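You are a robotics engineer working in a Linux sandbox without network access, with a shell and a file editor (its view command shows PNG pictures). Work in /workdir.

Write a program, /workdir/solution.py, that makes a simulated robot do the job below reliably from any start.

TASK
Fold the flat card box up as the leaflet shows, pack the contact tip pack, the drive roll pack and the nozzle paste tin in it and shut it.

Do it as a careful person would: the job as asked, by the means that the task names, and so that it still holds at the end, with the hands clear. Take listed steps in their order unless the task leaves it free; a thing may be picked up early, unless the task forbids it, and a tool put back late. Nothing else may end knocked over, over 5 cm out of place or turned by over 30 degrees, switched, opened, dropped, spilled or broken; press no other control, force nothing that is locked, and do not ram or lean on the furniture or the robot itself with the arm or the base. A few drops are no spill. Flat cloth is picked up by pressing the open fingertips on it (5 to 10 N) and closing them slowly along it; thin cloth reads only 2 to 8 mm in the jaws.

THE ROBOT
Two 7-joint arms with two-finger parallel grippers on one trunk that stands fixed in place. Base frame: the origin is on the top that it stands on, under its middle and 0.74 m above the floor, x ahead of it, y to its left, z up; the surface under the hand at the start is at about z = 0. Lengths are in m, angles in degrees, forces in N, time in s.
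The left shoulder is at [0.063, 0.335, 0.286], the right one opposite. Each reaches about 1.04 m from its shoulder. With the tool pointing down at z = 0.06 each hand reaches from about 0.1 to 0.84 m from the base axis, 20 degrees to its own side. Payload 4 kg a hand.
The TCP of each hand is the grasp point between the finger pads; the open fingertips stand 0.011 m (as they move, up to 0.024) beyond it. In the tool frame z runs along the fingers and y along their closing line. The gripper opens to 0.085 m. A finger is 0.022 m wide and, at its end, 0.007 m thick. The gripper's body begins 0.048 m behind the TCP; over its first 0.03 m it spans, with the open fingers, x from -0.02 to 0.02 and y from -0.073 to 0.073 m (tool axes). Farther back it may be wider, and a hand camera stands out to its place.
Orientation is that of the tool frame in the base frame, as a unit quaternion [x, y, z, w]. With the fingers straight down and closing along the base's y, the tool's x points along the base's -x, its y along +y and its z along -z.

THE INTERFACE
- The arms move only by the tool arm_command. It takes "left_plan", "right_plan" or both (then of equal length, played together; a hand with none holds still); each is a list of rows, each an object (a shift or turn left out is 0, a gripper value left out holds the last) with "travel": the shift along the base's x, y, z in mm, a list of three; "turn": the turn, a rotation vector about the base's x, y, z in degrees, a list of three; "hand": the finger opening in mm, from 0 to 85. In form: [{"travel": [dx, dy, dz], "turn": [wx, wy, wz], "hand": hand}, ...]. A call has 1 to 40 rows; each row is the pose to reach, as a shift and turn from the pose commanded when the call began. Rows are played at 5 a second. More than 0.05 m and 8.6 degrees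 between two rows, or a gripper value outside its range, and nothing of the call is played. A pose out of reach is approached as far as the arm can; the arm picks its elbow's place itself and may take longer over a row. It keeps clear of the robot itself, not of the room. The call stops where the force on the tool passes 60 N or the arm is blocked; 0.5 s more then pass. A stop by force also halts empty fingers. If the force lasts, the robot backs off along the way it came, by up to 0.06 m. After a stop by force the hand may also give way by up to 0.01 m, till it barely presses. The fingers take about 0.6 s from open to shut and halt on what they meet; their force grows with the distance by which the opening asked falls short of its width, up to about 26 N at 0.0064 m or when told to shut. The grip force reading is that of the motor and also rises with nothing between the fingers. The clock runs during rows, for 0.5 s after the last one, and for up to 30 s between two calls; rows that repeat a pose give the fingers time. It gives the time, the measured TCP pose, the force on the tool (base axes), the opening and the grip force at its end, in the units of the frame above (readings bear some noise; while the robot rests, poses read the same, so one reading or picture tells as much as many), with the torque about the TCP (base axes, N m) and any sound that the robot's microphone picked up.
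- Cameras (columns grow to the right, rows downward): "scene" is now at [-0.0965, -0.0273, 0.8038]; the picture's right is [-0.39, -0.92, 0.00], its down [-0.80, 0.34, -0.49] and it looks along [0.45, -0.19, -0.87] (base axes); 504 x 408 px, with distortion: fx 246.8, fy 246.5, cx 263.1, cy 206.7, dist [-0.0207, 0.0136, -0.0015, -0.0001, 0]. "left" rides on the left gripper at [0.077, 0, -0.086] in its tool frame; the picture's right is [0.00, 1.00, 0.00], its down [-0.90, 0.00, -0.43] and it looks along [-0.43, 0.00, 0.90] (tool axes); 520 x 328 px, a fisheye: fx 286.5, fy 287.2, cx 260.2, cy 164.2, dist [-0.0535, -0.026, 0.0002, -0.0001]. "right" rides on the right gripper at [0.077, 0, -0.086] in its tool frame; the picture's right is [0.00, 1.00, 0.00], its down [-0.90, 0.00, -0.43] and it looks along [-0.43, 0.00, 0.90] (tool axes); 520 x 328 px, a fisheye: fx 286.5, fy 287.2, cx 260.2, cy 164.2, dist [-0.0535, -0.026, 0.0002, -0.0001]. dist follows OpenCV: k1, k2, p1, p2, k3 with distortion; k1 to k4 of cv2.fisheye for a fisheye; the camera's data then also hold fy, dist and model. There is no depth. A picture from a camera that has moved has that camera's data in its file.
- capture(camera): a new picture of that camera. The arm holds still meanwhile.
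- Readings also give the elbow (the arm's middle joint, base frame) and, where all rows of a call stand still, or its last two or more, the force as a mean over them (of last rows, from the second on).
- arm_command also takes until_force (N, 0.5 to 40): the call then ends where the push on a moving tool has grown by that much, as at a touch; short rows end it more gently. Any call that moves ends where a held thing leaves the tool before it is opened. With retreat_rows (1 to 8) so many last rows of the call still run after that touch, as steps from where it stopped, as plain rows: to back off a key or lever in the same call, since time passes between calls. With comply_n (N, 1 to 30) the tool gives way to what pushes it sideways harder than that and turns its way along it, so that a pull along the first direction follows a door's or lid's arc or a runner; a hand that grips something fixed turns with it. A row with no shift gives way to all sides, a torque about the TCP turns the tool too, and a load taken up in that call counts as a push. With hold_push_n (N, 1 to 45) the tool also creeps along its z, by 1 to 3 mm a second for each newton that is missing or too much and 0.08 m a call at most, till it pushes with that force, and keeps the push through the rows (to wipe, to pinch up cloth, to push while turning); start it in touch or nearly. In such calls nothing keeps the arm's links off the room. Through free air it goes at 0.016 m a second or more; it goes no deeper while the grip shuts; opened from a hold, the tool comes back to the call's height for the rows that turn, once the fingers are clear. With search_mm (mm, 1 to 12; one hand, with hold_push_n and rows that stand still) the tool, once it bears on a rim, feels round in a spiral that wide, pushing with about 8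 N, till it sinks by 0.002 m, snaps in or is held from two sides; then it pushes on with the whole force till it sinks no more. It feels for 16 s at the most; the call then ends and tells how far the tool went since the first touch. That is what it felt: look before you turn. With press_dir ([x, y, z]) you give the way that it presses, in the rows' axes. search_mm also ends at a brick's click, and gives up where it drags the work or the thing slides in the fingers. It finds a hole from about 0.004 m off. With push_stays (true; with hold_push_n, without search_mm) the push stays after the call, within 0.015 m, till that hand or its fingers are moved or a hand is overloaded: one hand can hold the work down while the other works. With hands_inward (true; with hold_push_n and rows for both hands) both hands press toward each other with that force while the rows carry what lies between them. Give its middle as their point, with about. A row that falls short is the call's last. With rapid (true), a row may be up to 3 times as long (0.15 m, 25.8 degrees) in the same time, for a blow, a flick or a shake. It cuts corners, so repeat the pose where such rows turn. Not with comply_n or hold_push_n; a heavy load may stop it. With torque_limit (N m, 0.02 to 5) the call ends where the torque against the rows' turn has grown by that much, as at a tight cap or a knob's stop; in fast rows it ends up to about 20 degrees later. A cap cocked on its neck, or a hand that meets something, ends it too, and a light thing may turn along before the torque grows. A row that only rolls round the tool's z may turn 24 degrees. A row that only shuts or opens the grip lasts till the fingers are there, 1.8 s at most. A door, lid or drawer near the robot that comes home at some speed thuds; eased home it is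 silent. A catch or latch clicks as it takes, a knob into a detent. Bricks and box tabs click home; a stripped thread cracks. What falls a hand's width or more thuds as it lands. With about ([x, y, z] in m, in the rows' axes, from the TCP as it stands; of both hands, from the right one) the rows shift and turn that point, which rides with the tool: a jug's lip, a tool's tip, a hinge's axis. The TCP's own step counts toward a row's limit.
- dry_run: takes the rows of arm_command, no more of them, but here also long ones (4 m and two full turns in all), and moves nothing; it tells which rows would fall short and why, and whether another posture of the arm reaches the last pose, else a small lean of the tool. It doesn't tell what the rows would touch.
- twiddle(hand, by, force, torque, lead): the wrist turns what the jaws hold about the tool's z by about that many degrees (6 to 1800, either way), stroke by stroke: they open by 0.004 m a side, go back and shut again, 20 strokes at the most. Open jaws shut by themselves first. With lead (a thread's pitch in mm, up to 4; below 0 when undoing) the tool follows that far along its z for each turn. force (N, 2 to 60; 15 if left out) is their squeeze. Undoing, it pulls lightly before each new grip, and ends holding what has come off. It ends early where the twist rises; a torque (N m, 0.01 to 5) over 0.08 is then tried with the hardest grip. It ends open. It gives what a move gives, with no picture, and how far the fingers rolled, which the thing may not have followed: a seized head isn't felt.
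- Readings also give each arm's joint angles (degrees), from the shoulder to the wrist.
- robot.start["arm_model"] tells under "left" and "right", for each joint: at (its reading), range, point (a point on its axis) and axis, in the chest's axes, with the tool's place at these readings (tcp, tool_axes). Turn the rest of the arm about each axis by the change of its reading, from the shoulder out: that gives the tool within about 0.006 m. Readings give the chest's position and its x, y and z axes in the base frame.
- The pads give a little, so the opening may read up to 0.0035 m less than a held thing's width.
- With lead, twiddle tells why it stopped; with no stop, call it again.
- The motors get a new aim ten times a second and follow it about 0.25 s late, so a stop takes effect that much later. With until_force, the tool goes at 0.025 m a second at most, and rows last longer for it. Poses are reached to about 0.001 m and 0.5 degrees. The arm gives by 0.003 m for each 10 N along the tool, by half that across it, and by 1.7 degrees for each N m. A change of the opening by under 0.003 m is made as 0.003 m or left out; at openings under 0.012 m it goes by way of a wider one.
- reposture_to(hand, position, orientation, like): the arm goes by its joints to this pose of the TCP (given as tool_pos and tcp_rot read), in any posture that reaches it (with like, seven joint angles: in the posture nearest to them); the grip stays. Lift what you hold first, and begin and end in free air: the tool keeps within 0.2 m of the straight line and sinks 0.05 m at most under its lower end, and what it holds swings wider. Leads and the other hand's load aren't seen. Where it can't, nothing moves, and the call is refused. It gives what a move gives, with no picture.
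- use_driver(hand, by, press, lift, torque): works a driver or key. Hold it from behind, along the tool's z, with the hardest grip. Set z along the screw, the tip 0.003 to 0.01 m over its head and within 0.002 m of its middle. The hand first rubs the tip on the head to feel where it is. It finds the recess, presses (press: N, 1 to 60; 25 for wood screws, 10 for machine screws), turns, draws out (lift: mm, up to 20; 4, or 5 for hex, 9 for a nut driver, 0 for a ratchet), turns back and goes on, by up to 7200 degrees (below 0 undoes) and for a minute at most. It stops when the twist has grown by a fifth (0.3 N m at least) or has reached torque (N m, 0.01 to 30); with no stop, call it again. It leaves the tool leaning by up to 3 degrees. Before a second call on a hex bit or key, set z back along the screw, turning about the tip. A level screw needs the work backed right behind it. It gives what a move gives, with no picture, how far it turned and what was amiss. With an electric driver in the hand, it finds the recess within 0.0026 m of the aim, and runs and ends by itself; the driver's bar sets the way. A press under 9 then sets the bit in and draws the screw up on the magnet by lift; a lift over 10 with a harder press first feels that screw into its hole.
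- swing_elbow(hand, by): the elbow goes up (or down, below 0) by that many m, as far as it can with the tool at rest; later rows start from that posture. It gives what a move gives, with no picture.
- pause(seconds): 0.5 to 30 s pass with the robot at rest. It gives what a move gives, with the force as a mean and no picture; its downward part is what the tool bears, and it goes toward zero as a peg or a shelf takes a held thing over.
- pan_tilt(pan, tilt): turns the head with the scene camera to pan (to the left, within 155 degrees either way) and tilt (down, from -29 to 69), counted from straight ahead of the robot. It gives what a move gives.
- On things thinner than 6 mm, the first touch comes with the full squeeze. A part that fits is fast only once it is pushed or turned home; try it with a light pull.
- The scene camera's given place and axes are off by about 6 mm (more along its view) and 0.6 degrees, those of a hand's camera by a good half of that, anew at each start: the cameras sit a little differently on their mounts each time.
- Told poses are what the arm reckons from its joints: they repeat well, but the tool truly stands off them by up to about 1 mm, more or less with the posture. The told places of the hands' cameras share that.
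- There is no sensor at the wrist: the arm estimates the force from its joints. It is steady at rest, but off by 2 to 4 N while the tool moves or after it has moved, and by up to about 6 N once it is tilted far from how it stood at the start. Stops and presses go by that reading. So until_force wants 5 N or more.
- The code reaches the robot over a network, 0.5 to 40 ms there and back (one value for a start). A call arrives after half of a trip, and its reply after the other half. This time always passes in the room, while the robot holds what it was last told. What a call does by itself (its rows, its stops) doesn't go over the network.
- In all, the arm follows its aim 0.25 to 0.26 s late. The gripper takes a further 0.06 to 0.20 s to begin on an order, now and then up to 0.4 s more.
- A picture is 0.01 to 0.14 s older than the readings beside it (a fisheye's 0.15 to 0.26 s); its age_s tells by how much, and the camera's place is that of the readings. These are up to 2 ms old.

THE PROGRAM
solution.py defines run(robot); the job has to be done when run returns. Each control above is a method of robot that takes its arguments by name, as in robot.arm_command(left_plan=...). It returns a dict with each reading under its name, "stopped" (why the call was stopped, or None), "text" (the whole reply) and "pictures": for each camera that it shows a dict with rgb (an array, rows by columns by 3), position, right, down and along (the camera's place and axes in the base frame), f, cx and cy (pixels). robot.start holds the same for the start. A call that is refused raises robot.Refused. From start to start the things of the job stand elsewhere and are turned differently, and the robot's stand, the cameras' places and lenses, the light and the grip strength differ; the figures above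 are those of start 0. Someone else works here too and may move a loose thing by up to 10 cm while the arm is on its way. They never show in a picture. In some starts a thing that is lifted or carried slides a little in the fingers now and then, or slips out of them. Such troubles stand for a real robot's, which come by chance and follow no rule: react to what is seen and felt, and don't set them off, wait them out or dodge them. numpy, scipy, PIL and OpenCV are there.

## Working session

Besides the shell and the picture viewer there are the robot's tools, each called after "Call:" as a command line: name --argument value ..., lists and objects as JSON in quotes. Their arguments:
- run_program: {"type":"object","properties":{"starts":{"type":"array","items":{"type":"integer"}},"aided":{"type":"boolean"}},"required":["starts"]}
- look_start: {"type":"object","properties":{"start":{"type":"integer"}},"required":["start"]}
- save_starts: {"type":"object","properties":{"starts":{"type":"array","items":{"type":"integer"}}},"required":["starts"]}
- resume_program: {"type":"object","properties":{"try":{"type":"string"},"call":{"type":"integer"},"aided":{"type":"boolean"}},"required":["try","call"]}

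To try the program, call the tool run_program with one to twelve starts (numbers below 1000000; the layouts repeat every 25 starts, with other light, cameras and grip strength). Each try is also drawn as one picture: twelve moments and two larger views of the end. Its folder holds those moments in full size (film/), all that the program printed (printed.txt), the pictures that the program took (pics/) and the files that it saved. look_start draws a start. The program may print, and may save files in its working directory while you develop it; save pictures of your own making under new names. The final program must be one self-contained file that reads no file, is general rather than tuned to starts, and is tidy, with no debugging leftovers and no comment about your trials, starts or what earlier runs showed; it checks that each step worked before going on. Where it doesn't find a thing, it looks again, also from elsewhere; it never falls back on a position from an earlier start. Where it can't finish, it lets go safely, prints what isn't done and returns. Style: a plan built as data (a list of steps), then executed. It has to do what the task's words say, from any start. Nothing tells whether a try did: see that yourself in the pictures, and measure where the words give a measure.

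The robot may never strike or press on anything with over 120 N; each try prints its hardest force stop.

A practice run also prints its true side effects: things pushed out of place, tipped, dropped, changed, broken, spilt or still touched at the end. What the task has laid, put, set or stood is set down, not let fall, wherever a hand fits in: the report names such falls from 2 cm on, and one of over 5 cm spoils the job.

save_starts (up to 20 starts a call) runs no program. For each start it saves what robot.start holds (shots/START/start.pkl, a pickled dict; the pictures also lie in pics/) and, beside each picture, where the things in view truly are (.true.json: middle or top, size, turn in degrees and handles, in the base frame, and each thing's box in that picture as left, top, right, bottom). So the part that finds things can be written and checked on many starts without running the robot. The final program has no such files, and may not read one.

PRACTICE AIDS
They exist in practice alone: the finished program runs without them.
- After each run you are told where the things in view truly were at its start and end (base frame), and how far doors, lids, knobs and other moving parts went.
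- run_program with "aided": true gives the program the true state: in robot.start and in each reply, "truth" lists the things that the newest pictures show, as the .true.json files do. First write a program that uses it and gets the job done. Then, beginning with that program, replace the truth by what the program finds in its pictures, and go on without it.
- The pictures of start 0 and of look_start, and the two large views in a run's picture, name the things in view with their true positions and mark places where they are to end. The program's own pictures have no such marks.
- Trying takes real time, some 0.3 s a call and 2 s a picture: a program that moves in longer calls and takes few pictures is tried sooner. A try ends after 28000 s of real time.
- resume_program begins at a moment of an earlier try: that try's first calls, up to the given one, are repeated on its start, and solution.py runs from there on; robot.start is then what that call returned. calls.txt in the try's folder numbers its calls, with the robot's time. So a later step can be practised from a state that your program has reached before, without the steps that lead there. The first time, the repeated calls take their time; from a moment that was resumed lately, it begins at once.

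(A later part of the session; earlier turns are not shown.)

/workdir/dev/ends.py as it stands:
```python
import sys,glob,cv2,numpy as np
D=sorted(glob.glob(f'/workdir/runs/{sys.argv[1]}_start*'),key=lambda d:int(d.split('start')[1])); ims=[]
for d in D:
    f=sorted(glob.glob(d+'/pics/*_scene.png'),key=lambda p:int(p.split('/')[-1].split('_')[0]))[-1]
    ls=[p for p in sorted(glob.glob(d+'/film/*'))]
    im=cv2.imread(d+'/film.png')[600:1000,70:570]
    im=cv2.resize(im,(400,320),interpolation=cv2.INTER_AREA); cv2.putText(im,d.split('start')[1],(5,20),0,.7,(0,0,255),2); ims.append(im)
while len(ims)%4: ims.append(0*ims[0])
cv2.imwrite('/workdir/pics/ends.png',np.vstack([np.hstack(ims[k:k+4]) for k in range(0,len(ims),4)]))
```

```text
truly, at the start (base frame, m): flat card box middle [0.28, -0.384, 0.002], turned 74.0 degrees; contact tip pack middle [0.565, -0.532, 0.009], turned 9.0 degrees; flat card box inside top [0.278, -0.384, 0.003], turned 74.0 degrees; drive roll pack middle [0.435, -0.594, 0.009], turned 133.0 degrees; nozzle paste tin middle [0.57, -0.669, 0.01], turned -154.0 degrees; leaflet middle [0.505, -0.148, 0.133], turned -35.0 degrees; flat card box left front ear middle [0.347, -0.521, 0.002], turned to -0.0 degrees (shut 90.0, open 0.0); flat card box inner wall middle [0.436, -0.429, 0.002], turned to -0.0 degrees (shut 90.0, open 0.0); flat card box wall top middle [0.408, -0.421, 0.002], turned to -0.0 degrees (shut 90.0, open 0.0); flat card box front wall middle [0.379, -0.413, 0.002], turned to -0.0 degrees (shut 90.0, open 0.0); flat card box left side middle [0.248, -0.493, 0.002], turned to -0.0 degrees (shut 90.0, open 0.0); flat card box right side middle [0.311, -0.275, 0.002], turned to -0.0 degrees (shut 90.0, open 0.0); flat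 card box right back ear middle [0.212, -0.247, 0.002], turned to 0.0 degrees (shut 90.0, open 0.0); flat card box right front ear middle [0.409, -0.304, 0.002], turned to -0.0 degrees (shut 90.0, open 0.0); flat card box right lid wing middle [0.111, -0.23, 0.002], turned to 0.0 degrees (shut 90.0, open 0.0); flat card box left back ear middle [0.15, -0.465, 0.002], turned to 0.0 degrees (shut 90.0, open 0.0)
truly, at the end (base frame, m): flat card box middle [0.327, -0.326, 0.002], turned -124.0 degrees; leaflet middle [0.508, -0.159, 0.133], turned -34.0 degrees; flat card box right side middle [0.279, -0.397, 0.028], turned to 91.0 degrees (shut 90.0, open 0.0); flat card box back wall middle [0.392, -0.37, 0.028], turned to 87.7 degrees (shut 90.0, open 0.0); flat card box lid middle [0.333, -0.33, 0.055], turned to 92.0 degrees (shut 90.0, open 0.0); flat card box left side middle [0.376, -0.255, 0.028], turned to 90.3 degrees (shut 90.0, open 0.0)
truly, parts that move: flat card box left front ear turns from 90 (shut) to 0 (open) degrees: -0 at the start, -71.2 to 172 on the way, 89.6 at the end; flat card box inner wall turns from 90 (shut) to 0 (open) degrees: -0 at the start, -0 to 109.1 on the way, 99.1 at the end; flat card box wall top turns from 90 (shut) to 0 (open) degrees: -0 at the start, -0 to 91.9 on the way, 80 at the end; flat card box front wall turns from 90 (shut) to 0 (open) degrees: -0 at the start, -0.1 to 91.2 on the way, 89.6 at the end; flat card box left side turns from 90 (shut) to 0 (open) degrees: -0 at the start, -0 to 158.7 on the way, 90.3 at the end; flat card box right side turns from 90 (shut) to 0 (open) degrees: -0 at the start, -0 to 158.5 on the way, 91 at the end; flat card box right back ear turns from 90 (shut) to 0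 (open) degrees: 0 at the start, -70.4 to 172 on the way, 90.8 at the end; flat card box right front ear turns from 90 (shut) to 0 (open) degrees: -0 at the start, -70.5 to 172 on the way, 89.6 at the end
Done: raise the right side
Done: raise the left side
Done: fold the left front ear in
Done: fold the right back ear in
Done: fold the left back ear in
Done: fold the right front ear in
Done: roll the front wall over the ears and lock it
Done: bend the lid's flap up as a handle
Done: fold the back wall up and lay the lid back
Done: fold the lid's left wing
Done: fold the lid's flap
Done: fold the lid's right wing
Done: pack the contact tip pack
Done: pack the drive roll pack
Done: pack the nozzle paste tin
Done: shut the lid and tuck it in

start 50020: the program ran to its end; ended at 1199 s after 782 calls; force stops 0; side effects: none; picture: runs/100_start50020/film.png
truly, at the start (base frame, m): flat card box middle [0.15, 0.168, 0.002], turned 171.0 degrees; contact tip pack middle [0.253, 0.497, 0.009], turned 29.0 degrees; flat card box inside top [0.149, 0.166, 0.003], turned 171.0 degrees; drive roll pack middle [0.145, 0.636, 0.009], turned -132.0 degrees; nozzle paste tin middle [0.168, 0.452, 0.01], turned 74.0 degrees; flat card box left back ear middle [0.245, 0.049, 0.002], turned to 0.0 degrees (shut 90.0, open 0.0); flat card box left side middle [0.262, 0.15, 0.002], turned to -0.0 degrees (shut 90.0, open 0.0); flat card box left lid wing middle [0.219, -0.05, 0.002], turned to 0.0 degrees (shut 90.0, open 0.0); flat card box left front ear middle [0.277, 0.252, 0.002], turned to -0.0 degrees (shut 90.0, open 0.0); flat card box back wall middle [0.134, 0.066, 0.002], turned to -0.0 degrees (shut 90.0, open 0.0); flat card box lid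 middle [0.119, -0.031, 0.002], turned to 0.0 degrees (shut 90.0, open 0.0); flat card box front wall middle [0.166, 0.27, 0.002], turned to -0.0 degrees (shut 90.0, open 0.0); flat card box wall top middle [0.17, 0.299, 0.002], turned to -0.0 degrees (shut 90.0, open 0.0)
truly, at the end (base frame, m): flat card box middle [0.236, -0.272, 0.002], turned -2.0 degrees; flat card box back wall middle [0.239, -0.194, 0.028], turned to 87.7 degrees (shut 90.0, open 0.0); flat card box lid middle [0.236, -0.265, 0.053], turned to 93.4 degrees (shut 90.0, open 0.0); flat card box right lid wing middle [0.318, -0.271, 0.033], turned to 92.1 degrees (shut 90.0, open 0.0); flat card box right side middle [0.323, -0.276, 0.028], turned to 90.1 degrees (shut 90.0, open 0.0); flat card box left lid wing middle [0.155, -0.265, 0.033], turned to 92.3 degrees (shut 90.0, open 0.0); flat card box left side middle [0.15, -0.269, 0.028], turned to 90.2 degrees (shut 90.0, open 0.0); flat card box wall top middle [0.233, -0.345, 0.055], turned to 78.8 degrees (shut 90.0, open 0.0); flat card box inner wall middle [0.233, -0.342, 0.03], turned to 100.3 degrees (shut 90.0, open 0.0); flat card box front wall middle [0.233, -0.349, 0.028], turned to 89.6 degrees (shut 90.0, open 0.0)
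truly, parts that move: flat card box left back ear turns from 90 (shut) to 0 (open) degrees: 0 at the start, -71.6 to 172 on the way, 90.3 at the end; flat card box left side turns from 90 (shut) to 0 (open) degrees: -0 at the start, -0 to 158.9 on the way, 90.2 at the end; flat card box left lid wing turns from 90 (shut) to 0 (open) degrees: 0 at the start, 0 to 158.9 on the way, 92.3 at the end; flat card box left front ear turns from 90 (shut) to 0 (open) degrees: -0 at the start, -71.6 to 172 on the way, 89.6 at the end; flat card box back wall turns from 90 (shut) to 0 (open) degrees: -0 at the start, -0.4 to 90.5 on the way, 87.7 at the end; flat card box lid turns from 90 (shut) to 0 (open) degrees: 0 at the start, -0.3 to 93.4 on the way, 93.4 at the end; flat card box front wall turns from 90 (shut) to 0 (open) degrees: -0 at the start, -0.1 to 90.6 on the way, 89.6 at the end; flat card box wall top turns from 90 (shut) to 0 (open) degrees: -0 at the start, -0.1 to 88.9 on the way, 78.8 at the end
Done: raise the right side
Done: raise the left side
Done: fold the left front ear in
Done: fold the right front ear in
Done: fold the left back ear in
Done: fold the right back ear in
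Done: roll the front wall over the ears and lock it
Done: bend the lid's flap up as a handle
Done: fold the back wall up and lay the lid back
Done: fold the lid's flap
Done: fold the lid's right wing
Done: fold the lid's left wing
Done: pack the contact tip pack
Setback: the drive roll pack is not where it was
Once more: pack the drive roll pack
Setback: the fingers did not close on the drive roll pack
Once more: pack the drive roll pack
Done: pack the drive roll pack
Done: pack the nozzle paste tin
Done: shut the lid and tuck it in

start 51021: the program ran to its end; ended at 1014 s after 663 calls; force stops 0; side effects: none; picture: runs/100_start51021/film.png
truly, at the start (base frame, m): flat card box middle [0.286, -0.297, 0.002], turned 32.0 degrees; contact tip pack middle [0.618, -0.59, 0.009], turned 107.0 degrees; flat card box inside top [0.285, -0.296, 0.003], turned 32.0 degrees; drive roll pack middle [0.428, -0.588, 0.009], turned 65.0 degrees; nozzle paste tin middle [0.453, -0.678, 0.01], turned -154.0 degrees; leaflet middle [0.461, -0.061, 0.133], turned -56.0 degrees; flat card box right back ear middle [0.326, -0.15, 0.002], turned to 0.0 degrees (shut 90.0, open 0.0); flat card box right lid wing middle [0.262, -0.07, 0.002], turned to 0.0 degrees (shut 90.0, open 0.0); flat card box inner wall middle [0.373, -0.434, 0.002], turned to -0.0 degrees (shut 90.0, open 0.0); flat card box wall top middle [0.357, -0.409, 0.002], turned to -0.0 degrees (shut 90.0, open 0.0); flat card box right side middle [0.381, -0.236, 0.002], turned to -0.0 degrees (shut 90.0, open 0.0); flat card box front wall middle [0.341, -0.384, 0.002], turned to -0.0 degrees (shut 90.0, open 0.0); flat card box back wall middle [0.23, -0.21, 0.002], turned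 to -0.0 degrees (shut 90.0, open 0.0); flat card box lid middle [0.177, -0.127, 0.002], turned to 0.0 degrees (shut 90.0, open 0.0); flat card box left front ear middle [0.245, -0.444, 0.002], turned to -0.0 degrees (shut 90.0, open 0.0); flat card box right front ear middle [0.436, -0.323, 0.002], turned to -0.0 degrees (shut 90.0, open 0.0)
truly, at the end (base frame, m): leaflet middle [0.461, -0.061, 0.133], turned -56.0 degrees
truly, parts that move: flat card box right back ear turns from 90 (shut) to 0 (open) degrees: 0 at the start, -70.1 to 172 on the way, 90.5 at the end; flat card box right lid wing turns from 90 (shut) to 0 (open) degrees: 0 at the start, 0 to 158.9 on the way, 92.7 at the end; flat card box inner wall turns from 90 (shut) to 0 (open) degrees: -0 at the start, -0 to 108.8 on the way, 97.2 at the end; flat card box wall top turns from 90 (shut) to 0 (open) degrees: -0 at the start, -0 to 98.5 on the way, 81.9 at the end; flat card box right side turns from 90 (shut) to 0 (open) degrees: -0 at the start, -0 to 158.4 on the way, 90.7 at the end; flat card box front wall turns from 90 (shut) to 0 (open) degrees: -0 at the start, -0.1 to 90.5 on the way, 89.5 at the end; flat card box back wall turns from 90 (shut) to 0 (open) degrees: -0 at the start, -0.4 to 90.5 on the way, 87.7 at the end; flat card box lid turns from 90 (shut) to 0 (open) degrees: 0 at the start, -0.2 to 93.1 on the way, 93.1 at the end
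Done: raise the right side
Done: raise the left side
Done: fold the right front ear in
Done: fold the left front ear in
Done: fold the right back ear in
Done: fold the left back ear in
Done: roll the front wall over the ears and lock it
Done: bend the lid's flap up as a handle
Done: fold the back wall up and lay the lid back
Done: fold the lid's left wing
Done: fold the lid's flap
Done: fold the lid's right wing
Done: pack the contact tip pack
Done: pack the drive roll pack
Done: pack the nozzle paste tin
Done: shut the lid and tuck it in
```

```bash
cd /workdir && export OMP_NUM_THREADS=1 OPENBLAS_NUM_THREADS=1 && python3 dev/ends.py 100 && ls -la pics/ends.png && cmp solution.py final_v3.py && echo same && ls runs | tail -30
```

```text
-rw-r--r-- 1 agent agent 2168779 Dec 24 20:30 pics/ends.png
same
098_start19468
098_start20494
098_start21520
098_start22546
098_start23572
098_start24598
099_start13312
099_start25624
099_start30000
099_start31001
099_start32002
099_start33003
099_start34004
099_start35005
099_start36006
099_start37007
099_start38008
099_start39009
100_start40010
100_start41011
100_start42012
100_start43013
100_start44014
100_start45015
100_start46016
100_start47017
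100_start48018
100_start49019
100_start50020
100_start51021
```

View /workdir/pics/ends.png

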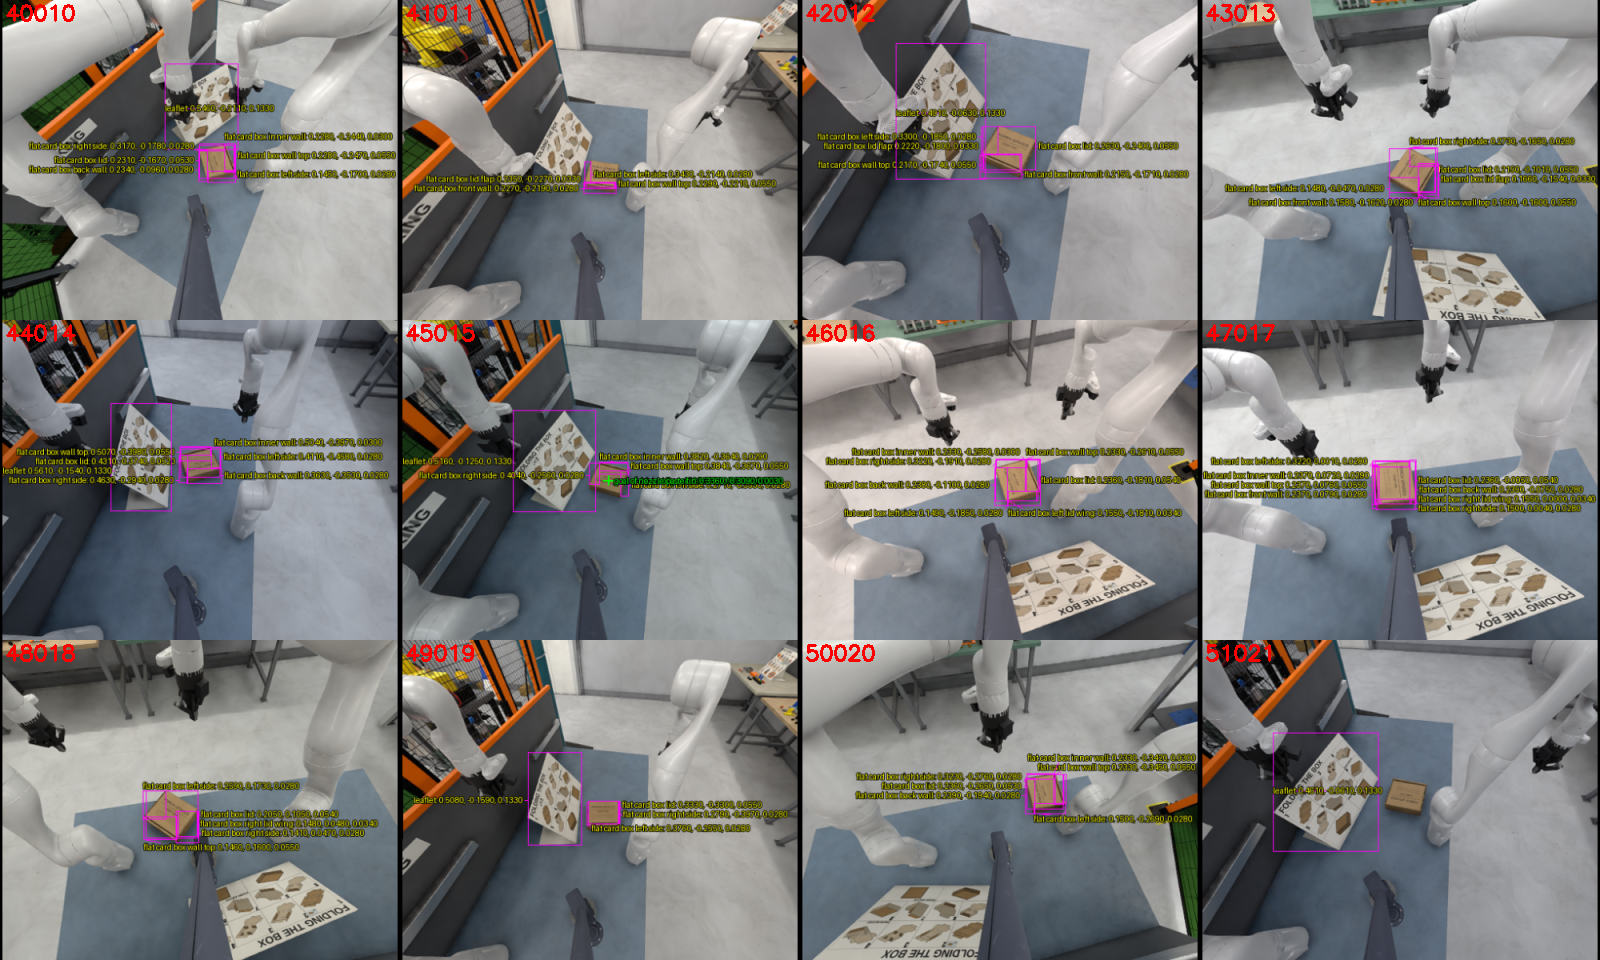

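```bash
cd /workdir && ls runs/100_start45015 runs/100_start45015/film && cat runs/100_start45015/printed.txt | tail -30; echo ------; cat runs/100_start49019/printed.txt | tail -30; ls runs/100_start49019/pics | head -80; cat dev/ends.py
```

```text
runs/100_start45015:
calls.txt
film
film.png
pics
printed.txt
solution.py

runs/100_start45015/film:
00_0s.png
01_70s.png
02_175s.png
03_309s.png
04_415s.png
05_551s.png
06_698s.png
07_773s.png
08_826s.png
09_858s.png
10_891s.png
11_951s.png
Done: raise the right side
Done: raise the left side
Done: fold the right back ear in
Done: fold the left front ear in
Done: fold the right front ear in
Done: fold the left back ear in
Done: roll the front wall over the ears and lock it
Done: bend the lid's flap up as a handle
Done: fold the back wall up and lay the lid back
Done: fold the lid's flap
Done: fold the lid's left wing
Done: fold the lid's right wing
Done: pack the contact tip pack
Done: pack the drive roll pack
Done: pack the nozzle paste tin
Done: shut the lid and tuck it in
------
Done: raise the right side
Done: raise the left side
Done: fold the left front ear in
Done: fold the right back ear in
Done: fold the left back ear in
Done: fold the right front ear in
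Done: roll the front wall over the ears and lock it
Done: bend the lid's flap up as a handle
Done: fold the back wall up and lay the lid back
Done: fold the lid's left wing
Done: fold the lid's flap
Done: fold the lid's right wing
Done: pack the contact tip pack
Done: pack the drive roll pack
Done: pack the nozzle paste tin
Done: shut the lid and tuck it in
000_left.json
000_left.png
000_right.json
000_right.png
000_scene.json
000_scene.png
003_scene.json
003_scene.png
006_scene.json
006_scene.png
009_scene.json
009_scene.png
012_scene.json
012_scene.png
015_scene.json
015_scene.png
025_left.json
025_left.png
026_scene.json
026_scene.png
032_left.json
032_left.png
033_scene.json
033_scene.png
041_right.json
041_right.png
042_scene.json
042_scene.png
049_right.json
049_right.png
050_scene.json
050_scene.png
058_left.json
058_left.png
059_right.json
059_right.png
060_scene.json
060_scene.png
080_left.json
080_left.png
081_right.json
081_right.png
082_scene.json
082_scene.png
094_left.json
094_left.png
095_right.json
095_right.png
096_scene.json
096_scene.png
105_left.json
105_left.png
106_right.json
106_right.png
107_scene.json
107_scene.png
124_left.json
124_left.png
125_right.json
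125_right.png
126_scene.json
126_scene.png
138_left.json
138_left.png
139_right.json
139_right.png
140_scene.json
140_scene.png
145_left.json
145_left.png
146_right.json
146_right.png
147_scene.json
147_scene.png
154_left.json
154_left.png
155_right.json
155_right.png
156_scene.json
156_scene.png
import sys,glob,cv2,numpy as np
D=sorted(glob.glob(f'/workdir/runs/{sys.argv[1]}_start*'),key=lambda d:int(d.split('start')[1])); ims=[]
for d in D:
    f=sorted(glob.glob(d+'/pics/*_scene.png'),key=lambda p:int(p.split('/')[-1].split('_')[0]))[-1]
    ls=[p for p in sorted(glob.glob(d+'/film/*'))]
    im=cv2.imread(d+'/film.png')[600:1000,70:570]
    im=cv2.resize(im,(400,320),interpolation=cv2.INTER_AREA); cv2.putText(im,d.split('start')[1],(5,20),0,.7,(0,0,255),2); ims.append(im)
while len(ims)%4: ims.append(0*ims[0])
cv2.imwrite('/workdir/pics/ends.png',np.vstack([np.hstack(ims[k:k+4]) for k in range(0,len(ims),4)]))
```

View /workdir/runs/100_start45015/film.png

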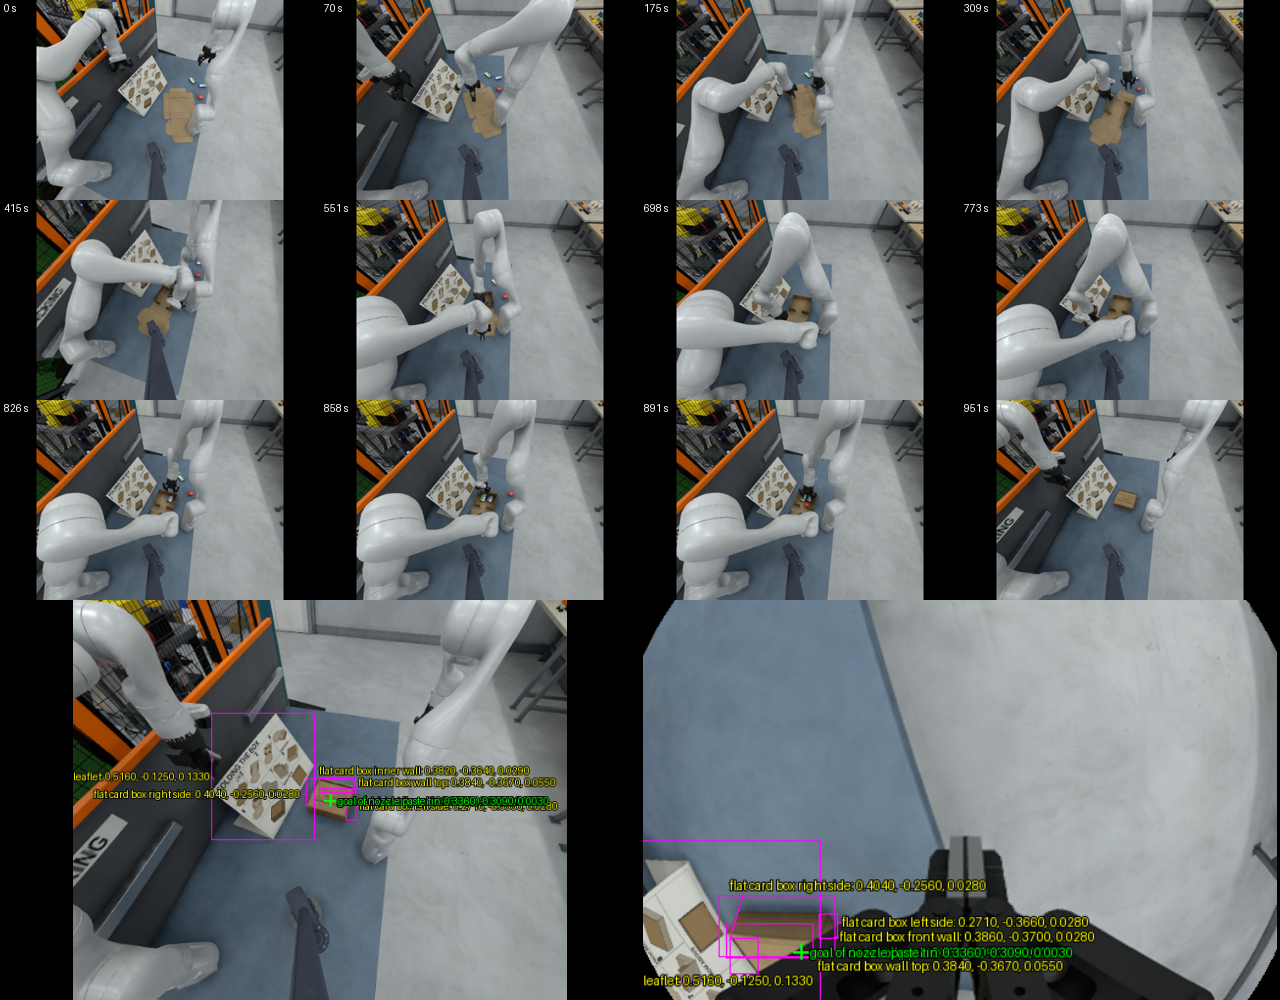

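View /workdir/runs/100_start49019/film.png

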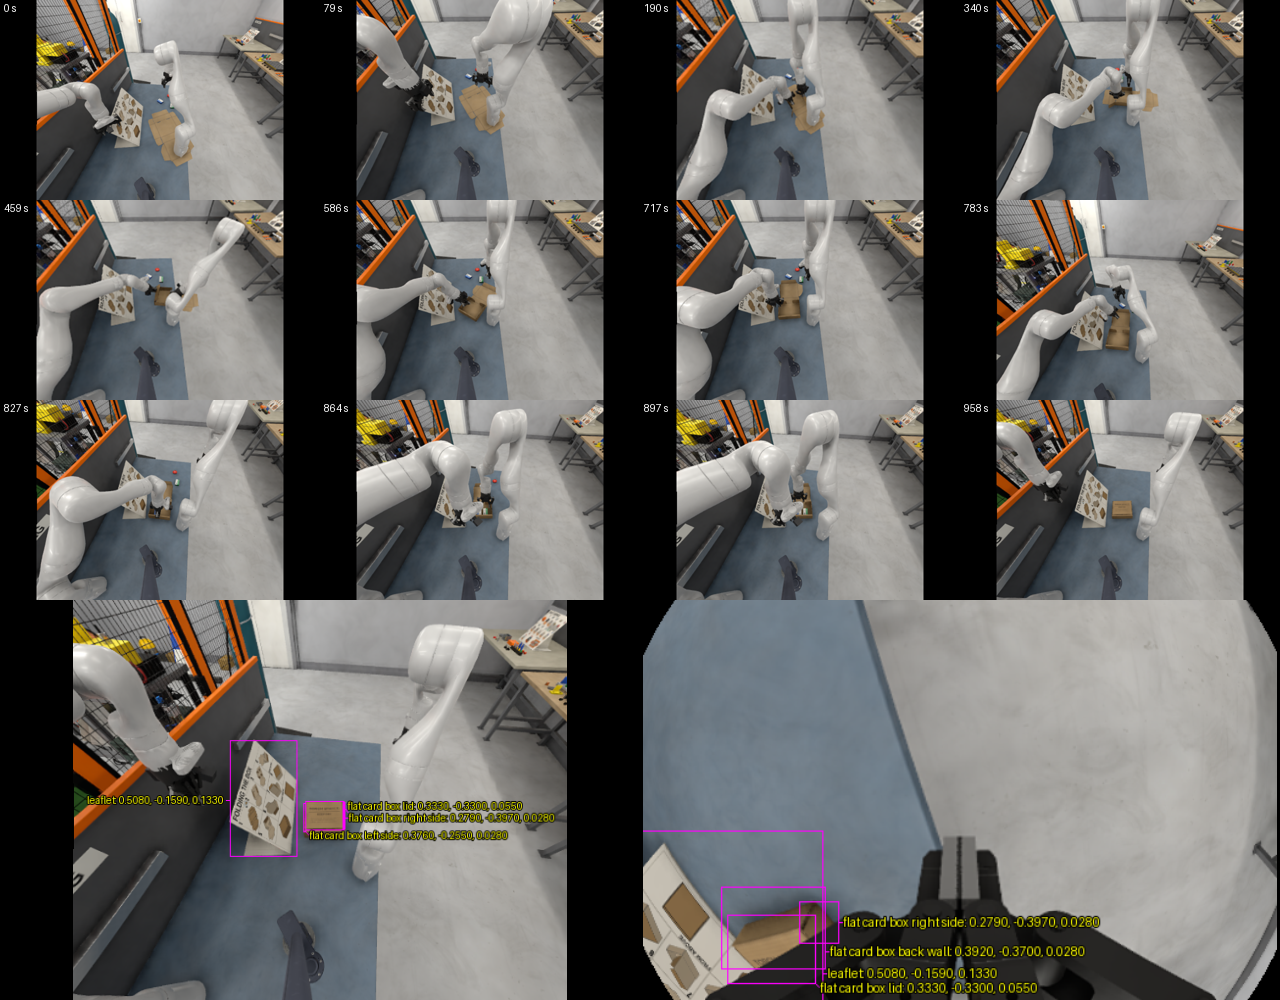

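Call:
run_program --starts '[52022,53023,54024,55000,56001,57002,58003,59004,60005,61006,62007,63008]'

```text
start 52022: the program ran to its end; ended at 1060 s after 689 calls; force stops 0; side effects: none; picture: runs/101_start52022/film.png
truly, at the start (base frame, m): flat card box middle [0.285, -0.459, 0.002], turned 31.0 degrees; contact tip pack middle [0.592, -0.578, 0.009], turned -149.0 degrees; flat card box inside top [0.284, -0.458, 0.003], turned 31.0 degrees; drive roll pack middle [0.48, -0.703, 0.009], turned 59.0 degrees; nozzle paste tin middle [0.465, -0.544, 0.01], turned -100.0 degrees; flat card box inner wall middle [0.369, -0.598, 0.002], turned to -0.0 degrees (shut 90.0, open 0.0); flat card box wall top middle [0.354, -0.573, 0.002], turned to -0.0 degrees (shut 90.0, open 0.0); flat card box front wall middle [0.338, -0.547, 0.002], turned to -0.0 degrees (shut 90.0, open 0.0); flat card box right front ear middle [0.434, -0.488, 0.002], turned to -0.0 degrees (shut 90.0, open 0.0); leaflet middle [0.517, -0.232, 0.133], turned -56.0 degrees; flat card box left front ear middle [0.241, -0.606, 0.002], turned to -0.0 degrees (shut 90.0, open 0.0); flat card box right side middle [0.381, -0.4, 0.002], turned to -0.0 degrees (shut 90.0, open 0.0); flat card box right lid wing middle [0.265, -0.231, 0.002], turned to 0.0 degrees (shut 90.0, open 0.0); flat card box left side middle [0.188, -0.518, 0.002], turned to -0.0 degrees (shut 90.0, open 0.0); flat card box right back ear middle [0.328, -0.313, 0.002], turned to 0.0 degrees (shut 90.0, open 0.0); flat card box lid flap middle [0.131, -0.208, 0.002], turned to 0.0 degrees (shut 90.0, open 0.0)
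truly, at the end (base frame, m): flat card box inside top [0.307, -0.336, 0.003], turned 39.0 degrees; flat card box back wall middle [0.259, -0.277, 0.028], turned to 87.9 degrees (shut 90.0, open 0.0); leaflet middle [0.517, -0.232, 0.133], turned -56.0 degrees; flat card box right lid wing middle [0.368, -0.283, 0.031], turned to 92.9 degrees (shut 90.0, open 0.0); flat card box right side middle [0.375, -0.283, 0.028], turned to 89.9 degrees (shut 90.0, open 0.0); flat card box lid middle [0.303, -0.332, 0.051], turned to 94.5 degrees (shut 90.0, open 0.0)
truly, parts that move: flat card box inner wall turns from 90 (shut) to 0 (open) degrees: -0 at the start, -0 to 109.5 on the way, 99.6 at the end; flat card box wall top turns from 90 (shut) to 0 (open) degrees: -0 at the start, -0 to 89.3 on the way, 79.5 at the end; flat card box front wall turns from 90 (shut) to 0 (open) degrees: -0 at the start, -0.1 to 90.5 on the way, 89.6 at the end; flat card box right front ear turns from 90 (shut) to 0 (open) degrees: -0 at the start, -75 to 172 on the way, 89.6 at the end; flat card box left front ear turns from 90 (shut) to 0 (open) degrees: -0 at the start, -72.8 to 172.1 on the way, 89.6 at the end; flat card box right side turns from 90 (shut) to 0 (open) degrees: -0 at the start, -0 to 160 on the way, 89.9 at the end; flat card box right lid wing turns from 90 (shut) to 0 (open) degrees: 0 at the start, 0 to 158.8 on the way, 92.9 at the end; flat card box left side turns from 90 (shut) to 0 (open) degrees: -0 at the start, -0 to 159.3 on the way, 90.7 at the end
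Done: raise the right side
Done: raise the left side
Done: fold the left back ear in
Done: fold the right back ear in
Done: fold the right front ear in
Done: fold the left front ear in
Done: roll the front wall over the ears and lock it
Done: bend the lid's flap up as a handle
Done: fold the back wall up and lay the lid back
Done: fold the lid's left wing
Done: fold the lid's flap
Done: fold the lid's right wing
Done: pack the contact tip pack
Done: pack the drive roll pack
Done: pack the nozzle paste tin
Done: shut the lid and tuck it in

start 53023: the program ran to its end; ended at 1177 s after 741 calls; force stops 0; side effects: none; picture: runs/101_start53023/film.png
truly, at the start (base frame, m): flat card box middle [0.285, -0.389, 0.002], turned 67.0 degrees; contact tip pack middle [0.421, -0.58, 0.009], turned 138.0 degrees; flat card box inside top [0.283, -0.389, 0.003], turned 67.0 degrees; drive roll pack middle [0.578, -0.458, 0.009], turned 43.0 degrees; nozzle paste tin middle [0.558, -0.653, 0.01], turned 24.0 degrees; leaflet middle [0.43, -0.158, 0.133], turned -42.0 degrees; flat card box right side middle [0.328, -0.285, 0.002], turned to -0.0 degrees (shut 90.0, open 0.0); flat card box right back ear middle [0.234, -0.246, 0.002], turned to 0.0 degrees (shut 90.0, open 0.0); flat card box left side middle [0.242, -0.494, 0.002], turned to -0.0 degrees (shut 90.0, open 0.0); flat card box right front ear middle [0.423, -0.324, 0.002], turned to -0.0 degrees (shut 90.0, open 0.0); flat card box right lid wing middle [0.135, -0.216, 0.002], turned to 0.0 degrees (shut 90.0, open 0.0); flat card box left back ear middle [0.147, -0.454, 0.002], turned to 0.0 degrees (shut 90.0, open 0.0); flat card box left front ear middle [0.336, -0.533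, 0.002], turned to -0.0 degrees (shut 90.0, open 0.0); flat card box left lid wing middle [0.057, -0.405, 0.002], turned to 0.0 degrees (shut 90.0, open 0.0); flat card box back wall middle [0.19, -0.35, 0.002], turned to -0.0 degrees (shut 90.0, open 0.0)
truly, at the end (base frame, m): flat card box middle [0.278, -0.449, 0.002], turned 111.0 degrees; flat card box left lid wing middle [0.304, -0.526, 0.034], turned to 92.0 degrees (shut 90.0, open 0.0); flat card box left side middle [0.309, -0.53, 0.028], turned to 90.0 degrees (shut 90.0, open 0.0); flat card box wall top middle [0.347, -0.423, 0.055], turned to 79.7 degrees (shut 90.0, open 0.0); flat card box lid middle [0.272, -0.452, 0.054], turned to 92.4 degrees (shut 90.0, open 0.0); flat card box lid flap middle [0.339, -0.426, 0.032], turned to 87.4 degrees (shut 90.0, open 0.0); flat card box inner wall middle [0.343, -0.424, 0.03], turned to 99.4 degrees (shut 90.0, open 0.0); flat card box front wall middle [0.35, -0.421, 0.028], turned to 89.6 degrees (shut 90.0, open 0.0); flat card box back wall middle [0.206, -0.477, 0.028], turned to 87.7 degrees (shut 90.0, open 0.0); leaflet middle [0.43, -0.158, 0.133], turned -42.0 degrees; flat card box right side middle [0.247, -0.368, 0.028], turned to 90.5 degrees (shut 90.0, open 0.0)
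truly, parts that move: flat card box right side turns from 90 (shut) to 0 (open) degrees: -0 at the start, -0 to 160 on the way, 90.5 at the end; flat card box right back ear turns from 90 (shut) to 0 (open) degrees: 0 at the start, -75.3 to 172 on the way, 90.2 at the end; flat card box left side turns from 90 (shut) to 0 (open) degrees: -0 at the start, -0 to 159.3 on the way, 90 at the end; flat card box right front ear turns from 90 (shut) to 0 (open) degrees: -0 at the start, -75.3 to 172 on the way, 89.6 at the end; flat card box right lid wing turns from 90 (shut) to 0 (open) degrees: 0 at the start, 0 to 159.3 on the way, 93.5 at the end; flat card box left back ear turns from 90 (shut) to 0 (open) degrees: 0 at the start, -72.8 to 172 on the way, 90.2 at the end; flat card box left front ear turns from 90 (shut) to 0 (open) degrees: -0 at the start, -72.8 to 172 on the way, 89.6 at the end; flat card box left lid wing turns from 90 (shut) to 0 (open) degrees: 0 at the start, 0 to 157.6 on the way, 92 at the end
Done: raise the right side
Done: raise the left side
Done: fold the right back ear in
Done: fold the left front ear in
Done: fold the right front ear in
Setback: a pose was out of reach
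Once more: fold the left back ear in
Done: fold the left back ear in
Done: roll the front wall over the ears and lock it
Done: bend the lid's flap up as a handle
Setback: the fingers did not close on the drive roll pack
Done: set the contact tip pack aside
Once more: set the drive roll pack aside
Done: set the drive roll pack aside
Done: fold the back wall up and lay the lid back
Done: fold the lid's right wing
Done: fold the lid's flap
Done: fold the lid's left wing
Done: pack the contact tip pack
Done: pack the drive roll pack
Done: pack the nozzle paste tin
Done: shut the lid and tuck it in

start 54024: the program ran to its end; ended at 1127 s after 748 calls; force stops 0; side effects: none; picture: runs/101_start54024/film.png
truly, at the start (base frame, m): flat card box middle [0.255, -0.331, 0.002], turned 54.0 degrees; contact tip pack middle [0.461, -0.638, 0.009], turned -64.0 degrees; flat card box inside top [0.254, -0.33, 0.003], turned 54.0 degrees; drive roll pack middle [0.421, -0.558, 0.009], turned -140.0 degrees; nozzle paste tin middle [0.551, -0.564, 0.01], turned 108.0 degrees; flat card box inner wall middle [0.387, -0.427, 0.002], turned to -0.0 degrees (shut 90.0, open 0.0); flat card box wall top middle [0.363, -0.41, 0.002], turned to -0.0 degrees (shut 90.0, open 0.0); flat card box front wall middle [0.339, -0.392, 0.002], turned to -0.0 degrees (shut 90.0, open 0.0); leaflet middle [0.45, -0.132, 0.133], turned -49.0 degrees; flat card box left front ear middle [0.272, -0.483, 0.002], turned to -0.0 degrees (shut 90.0, open 0.0); flat card box right front ear middle [0.405, -0.3, 0.002], turned to -0.0 degrees (shut 90.0, open 0.0); flat card box left side middle [0.189, -0.423, 0.002], turned to -0.0 degrees (shut 90.0, open 0.0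); flat card box right side middle [0.322, -0.24, 0.002], turned to -0.0 degrees (shut 90.0, open 0.0); flat card box back wall middle [0.172, -0.271, 0.002], turned to -0.0 degrees (shut 90.0, open 0.0); flat card box right back ear middle [0.239, -0.18, 0.002], turned to 0.0 degrees (shut 90.0, open 0.0); flat card box left back ear middle [0.106, -0.363, 0.002], turned to 0.0 degrees (shut 90.0, open 0.0)
truly, at the end (base frame, m): flat card box middle [0.323, -0.361, 0.002], turned 147.0 degrees; leaflet middle [0.45, -0.132, 0.133], turned -49.0 degrees; flat card box back wall middle [0.28, -0.426, 0.028], turned to 87.7 degrees (shut 90.0, open 0.0); flat card box left side middle [0.395, -0.409, 0.028], turned to 91.0 degrees (shut 90.0, open 0.0); flat card box lid middle [0.319, -0.367, 0.054], turned to 92.4 degrees (shut 90.0, open 0.0); flat card box wall top middle [0.364, -0.3, 0.055], turned to 80.1 degrees (shut 90.0, open 0.0); flat card box right side middle [0.251, -0.314, 0.028], turned to 89.7 degrees (shut 90.0, open 0.0); flat card box right lid wing middle [0.254, -0.32, 0.034], turned to 92.9 degrees (shut 90.0, open 0.0); flat card box front wall middle [0.366, -0.297, 0.028], turned to 89.6 degrees (shut 90.0, open 0.0); flat card box inner wall middle [0.362, -0.303, 0.03], turned to 99.0 degrees (shut 90.0, open 0.0); flat card box lid flap middle [0.359, -0.307, 0.032], turned to 87.3 degrees (shut 90.0, open 0.0)
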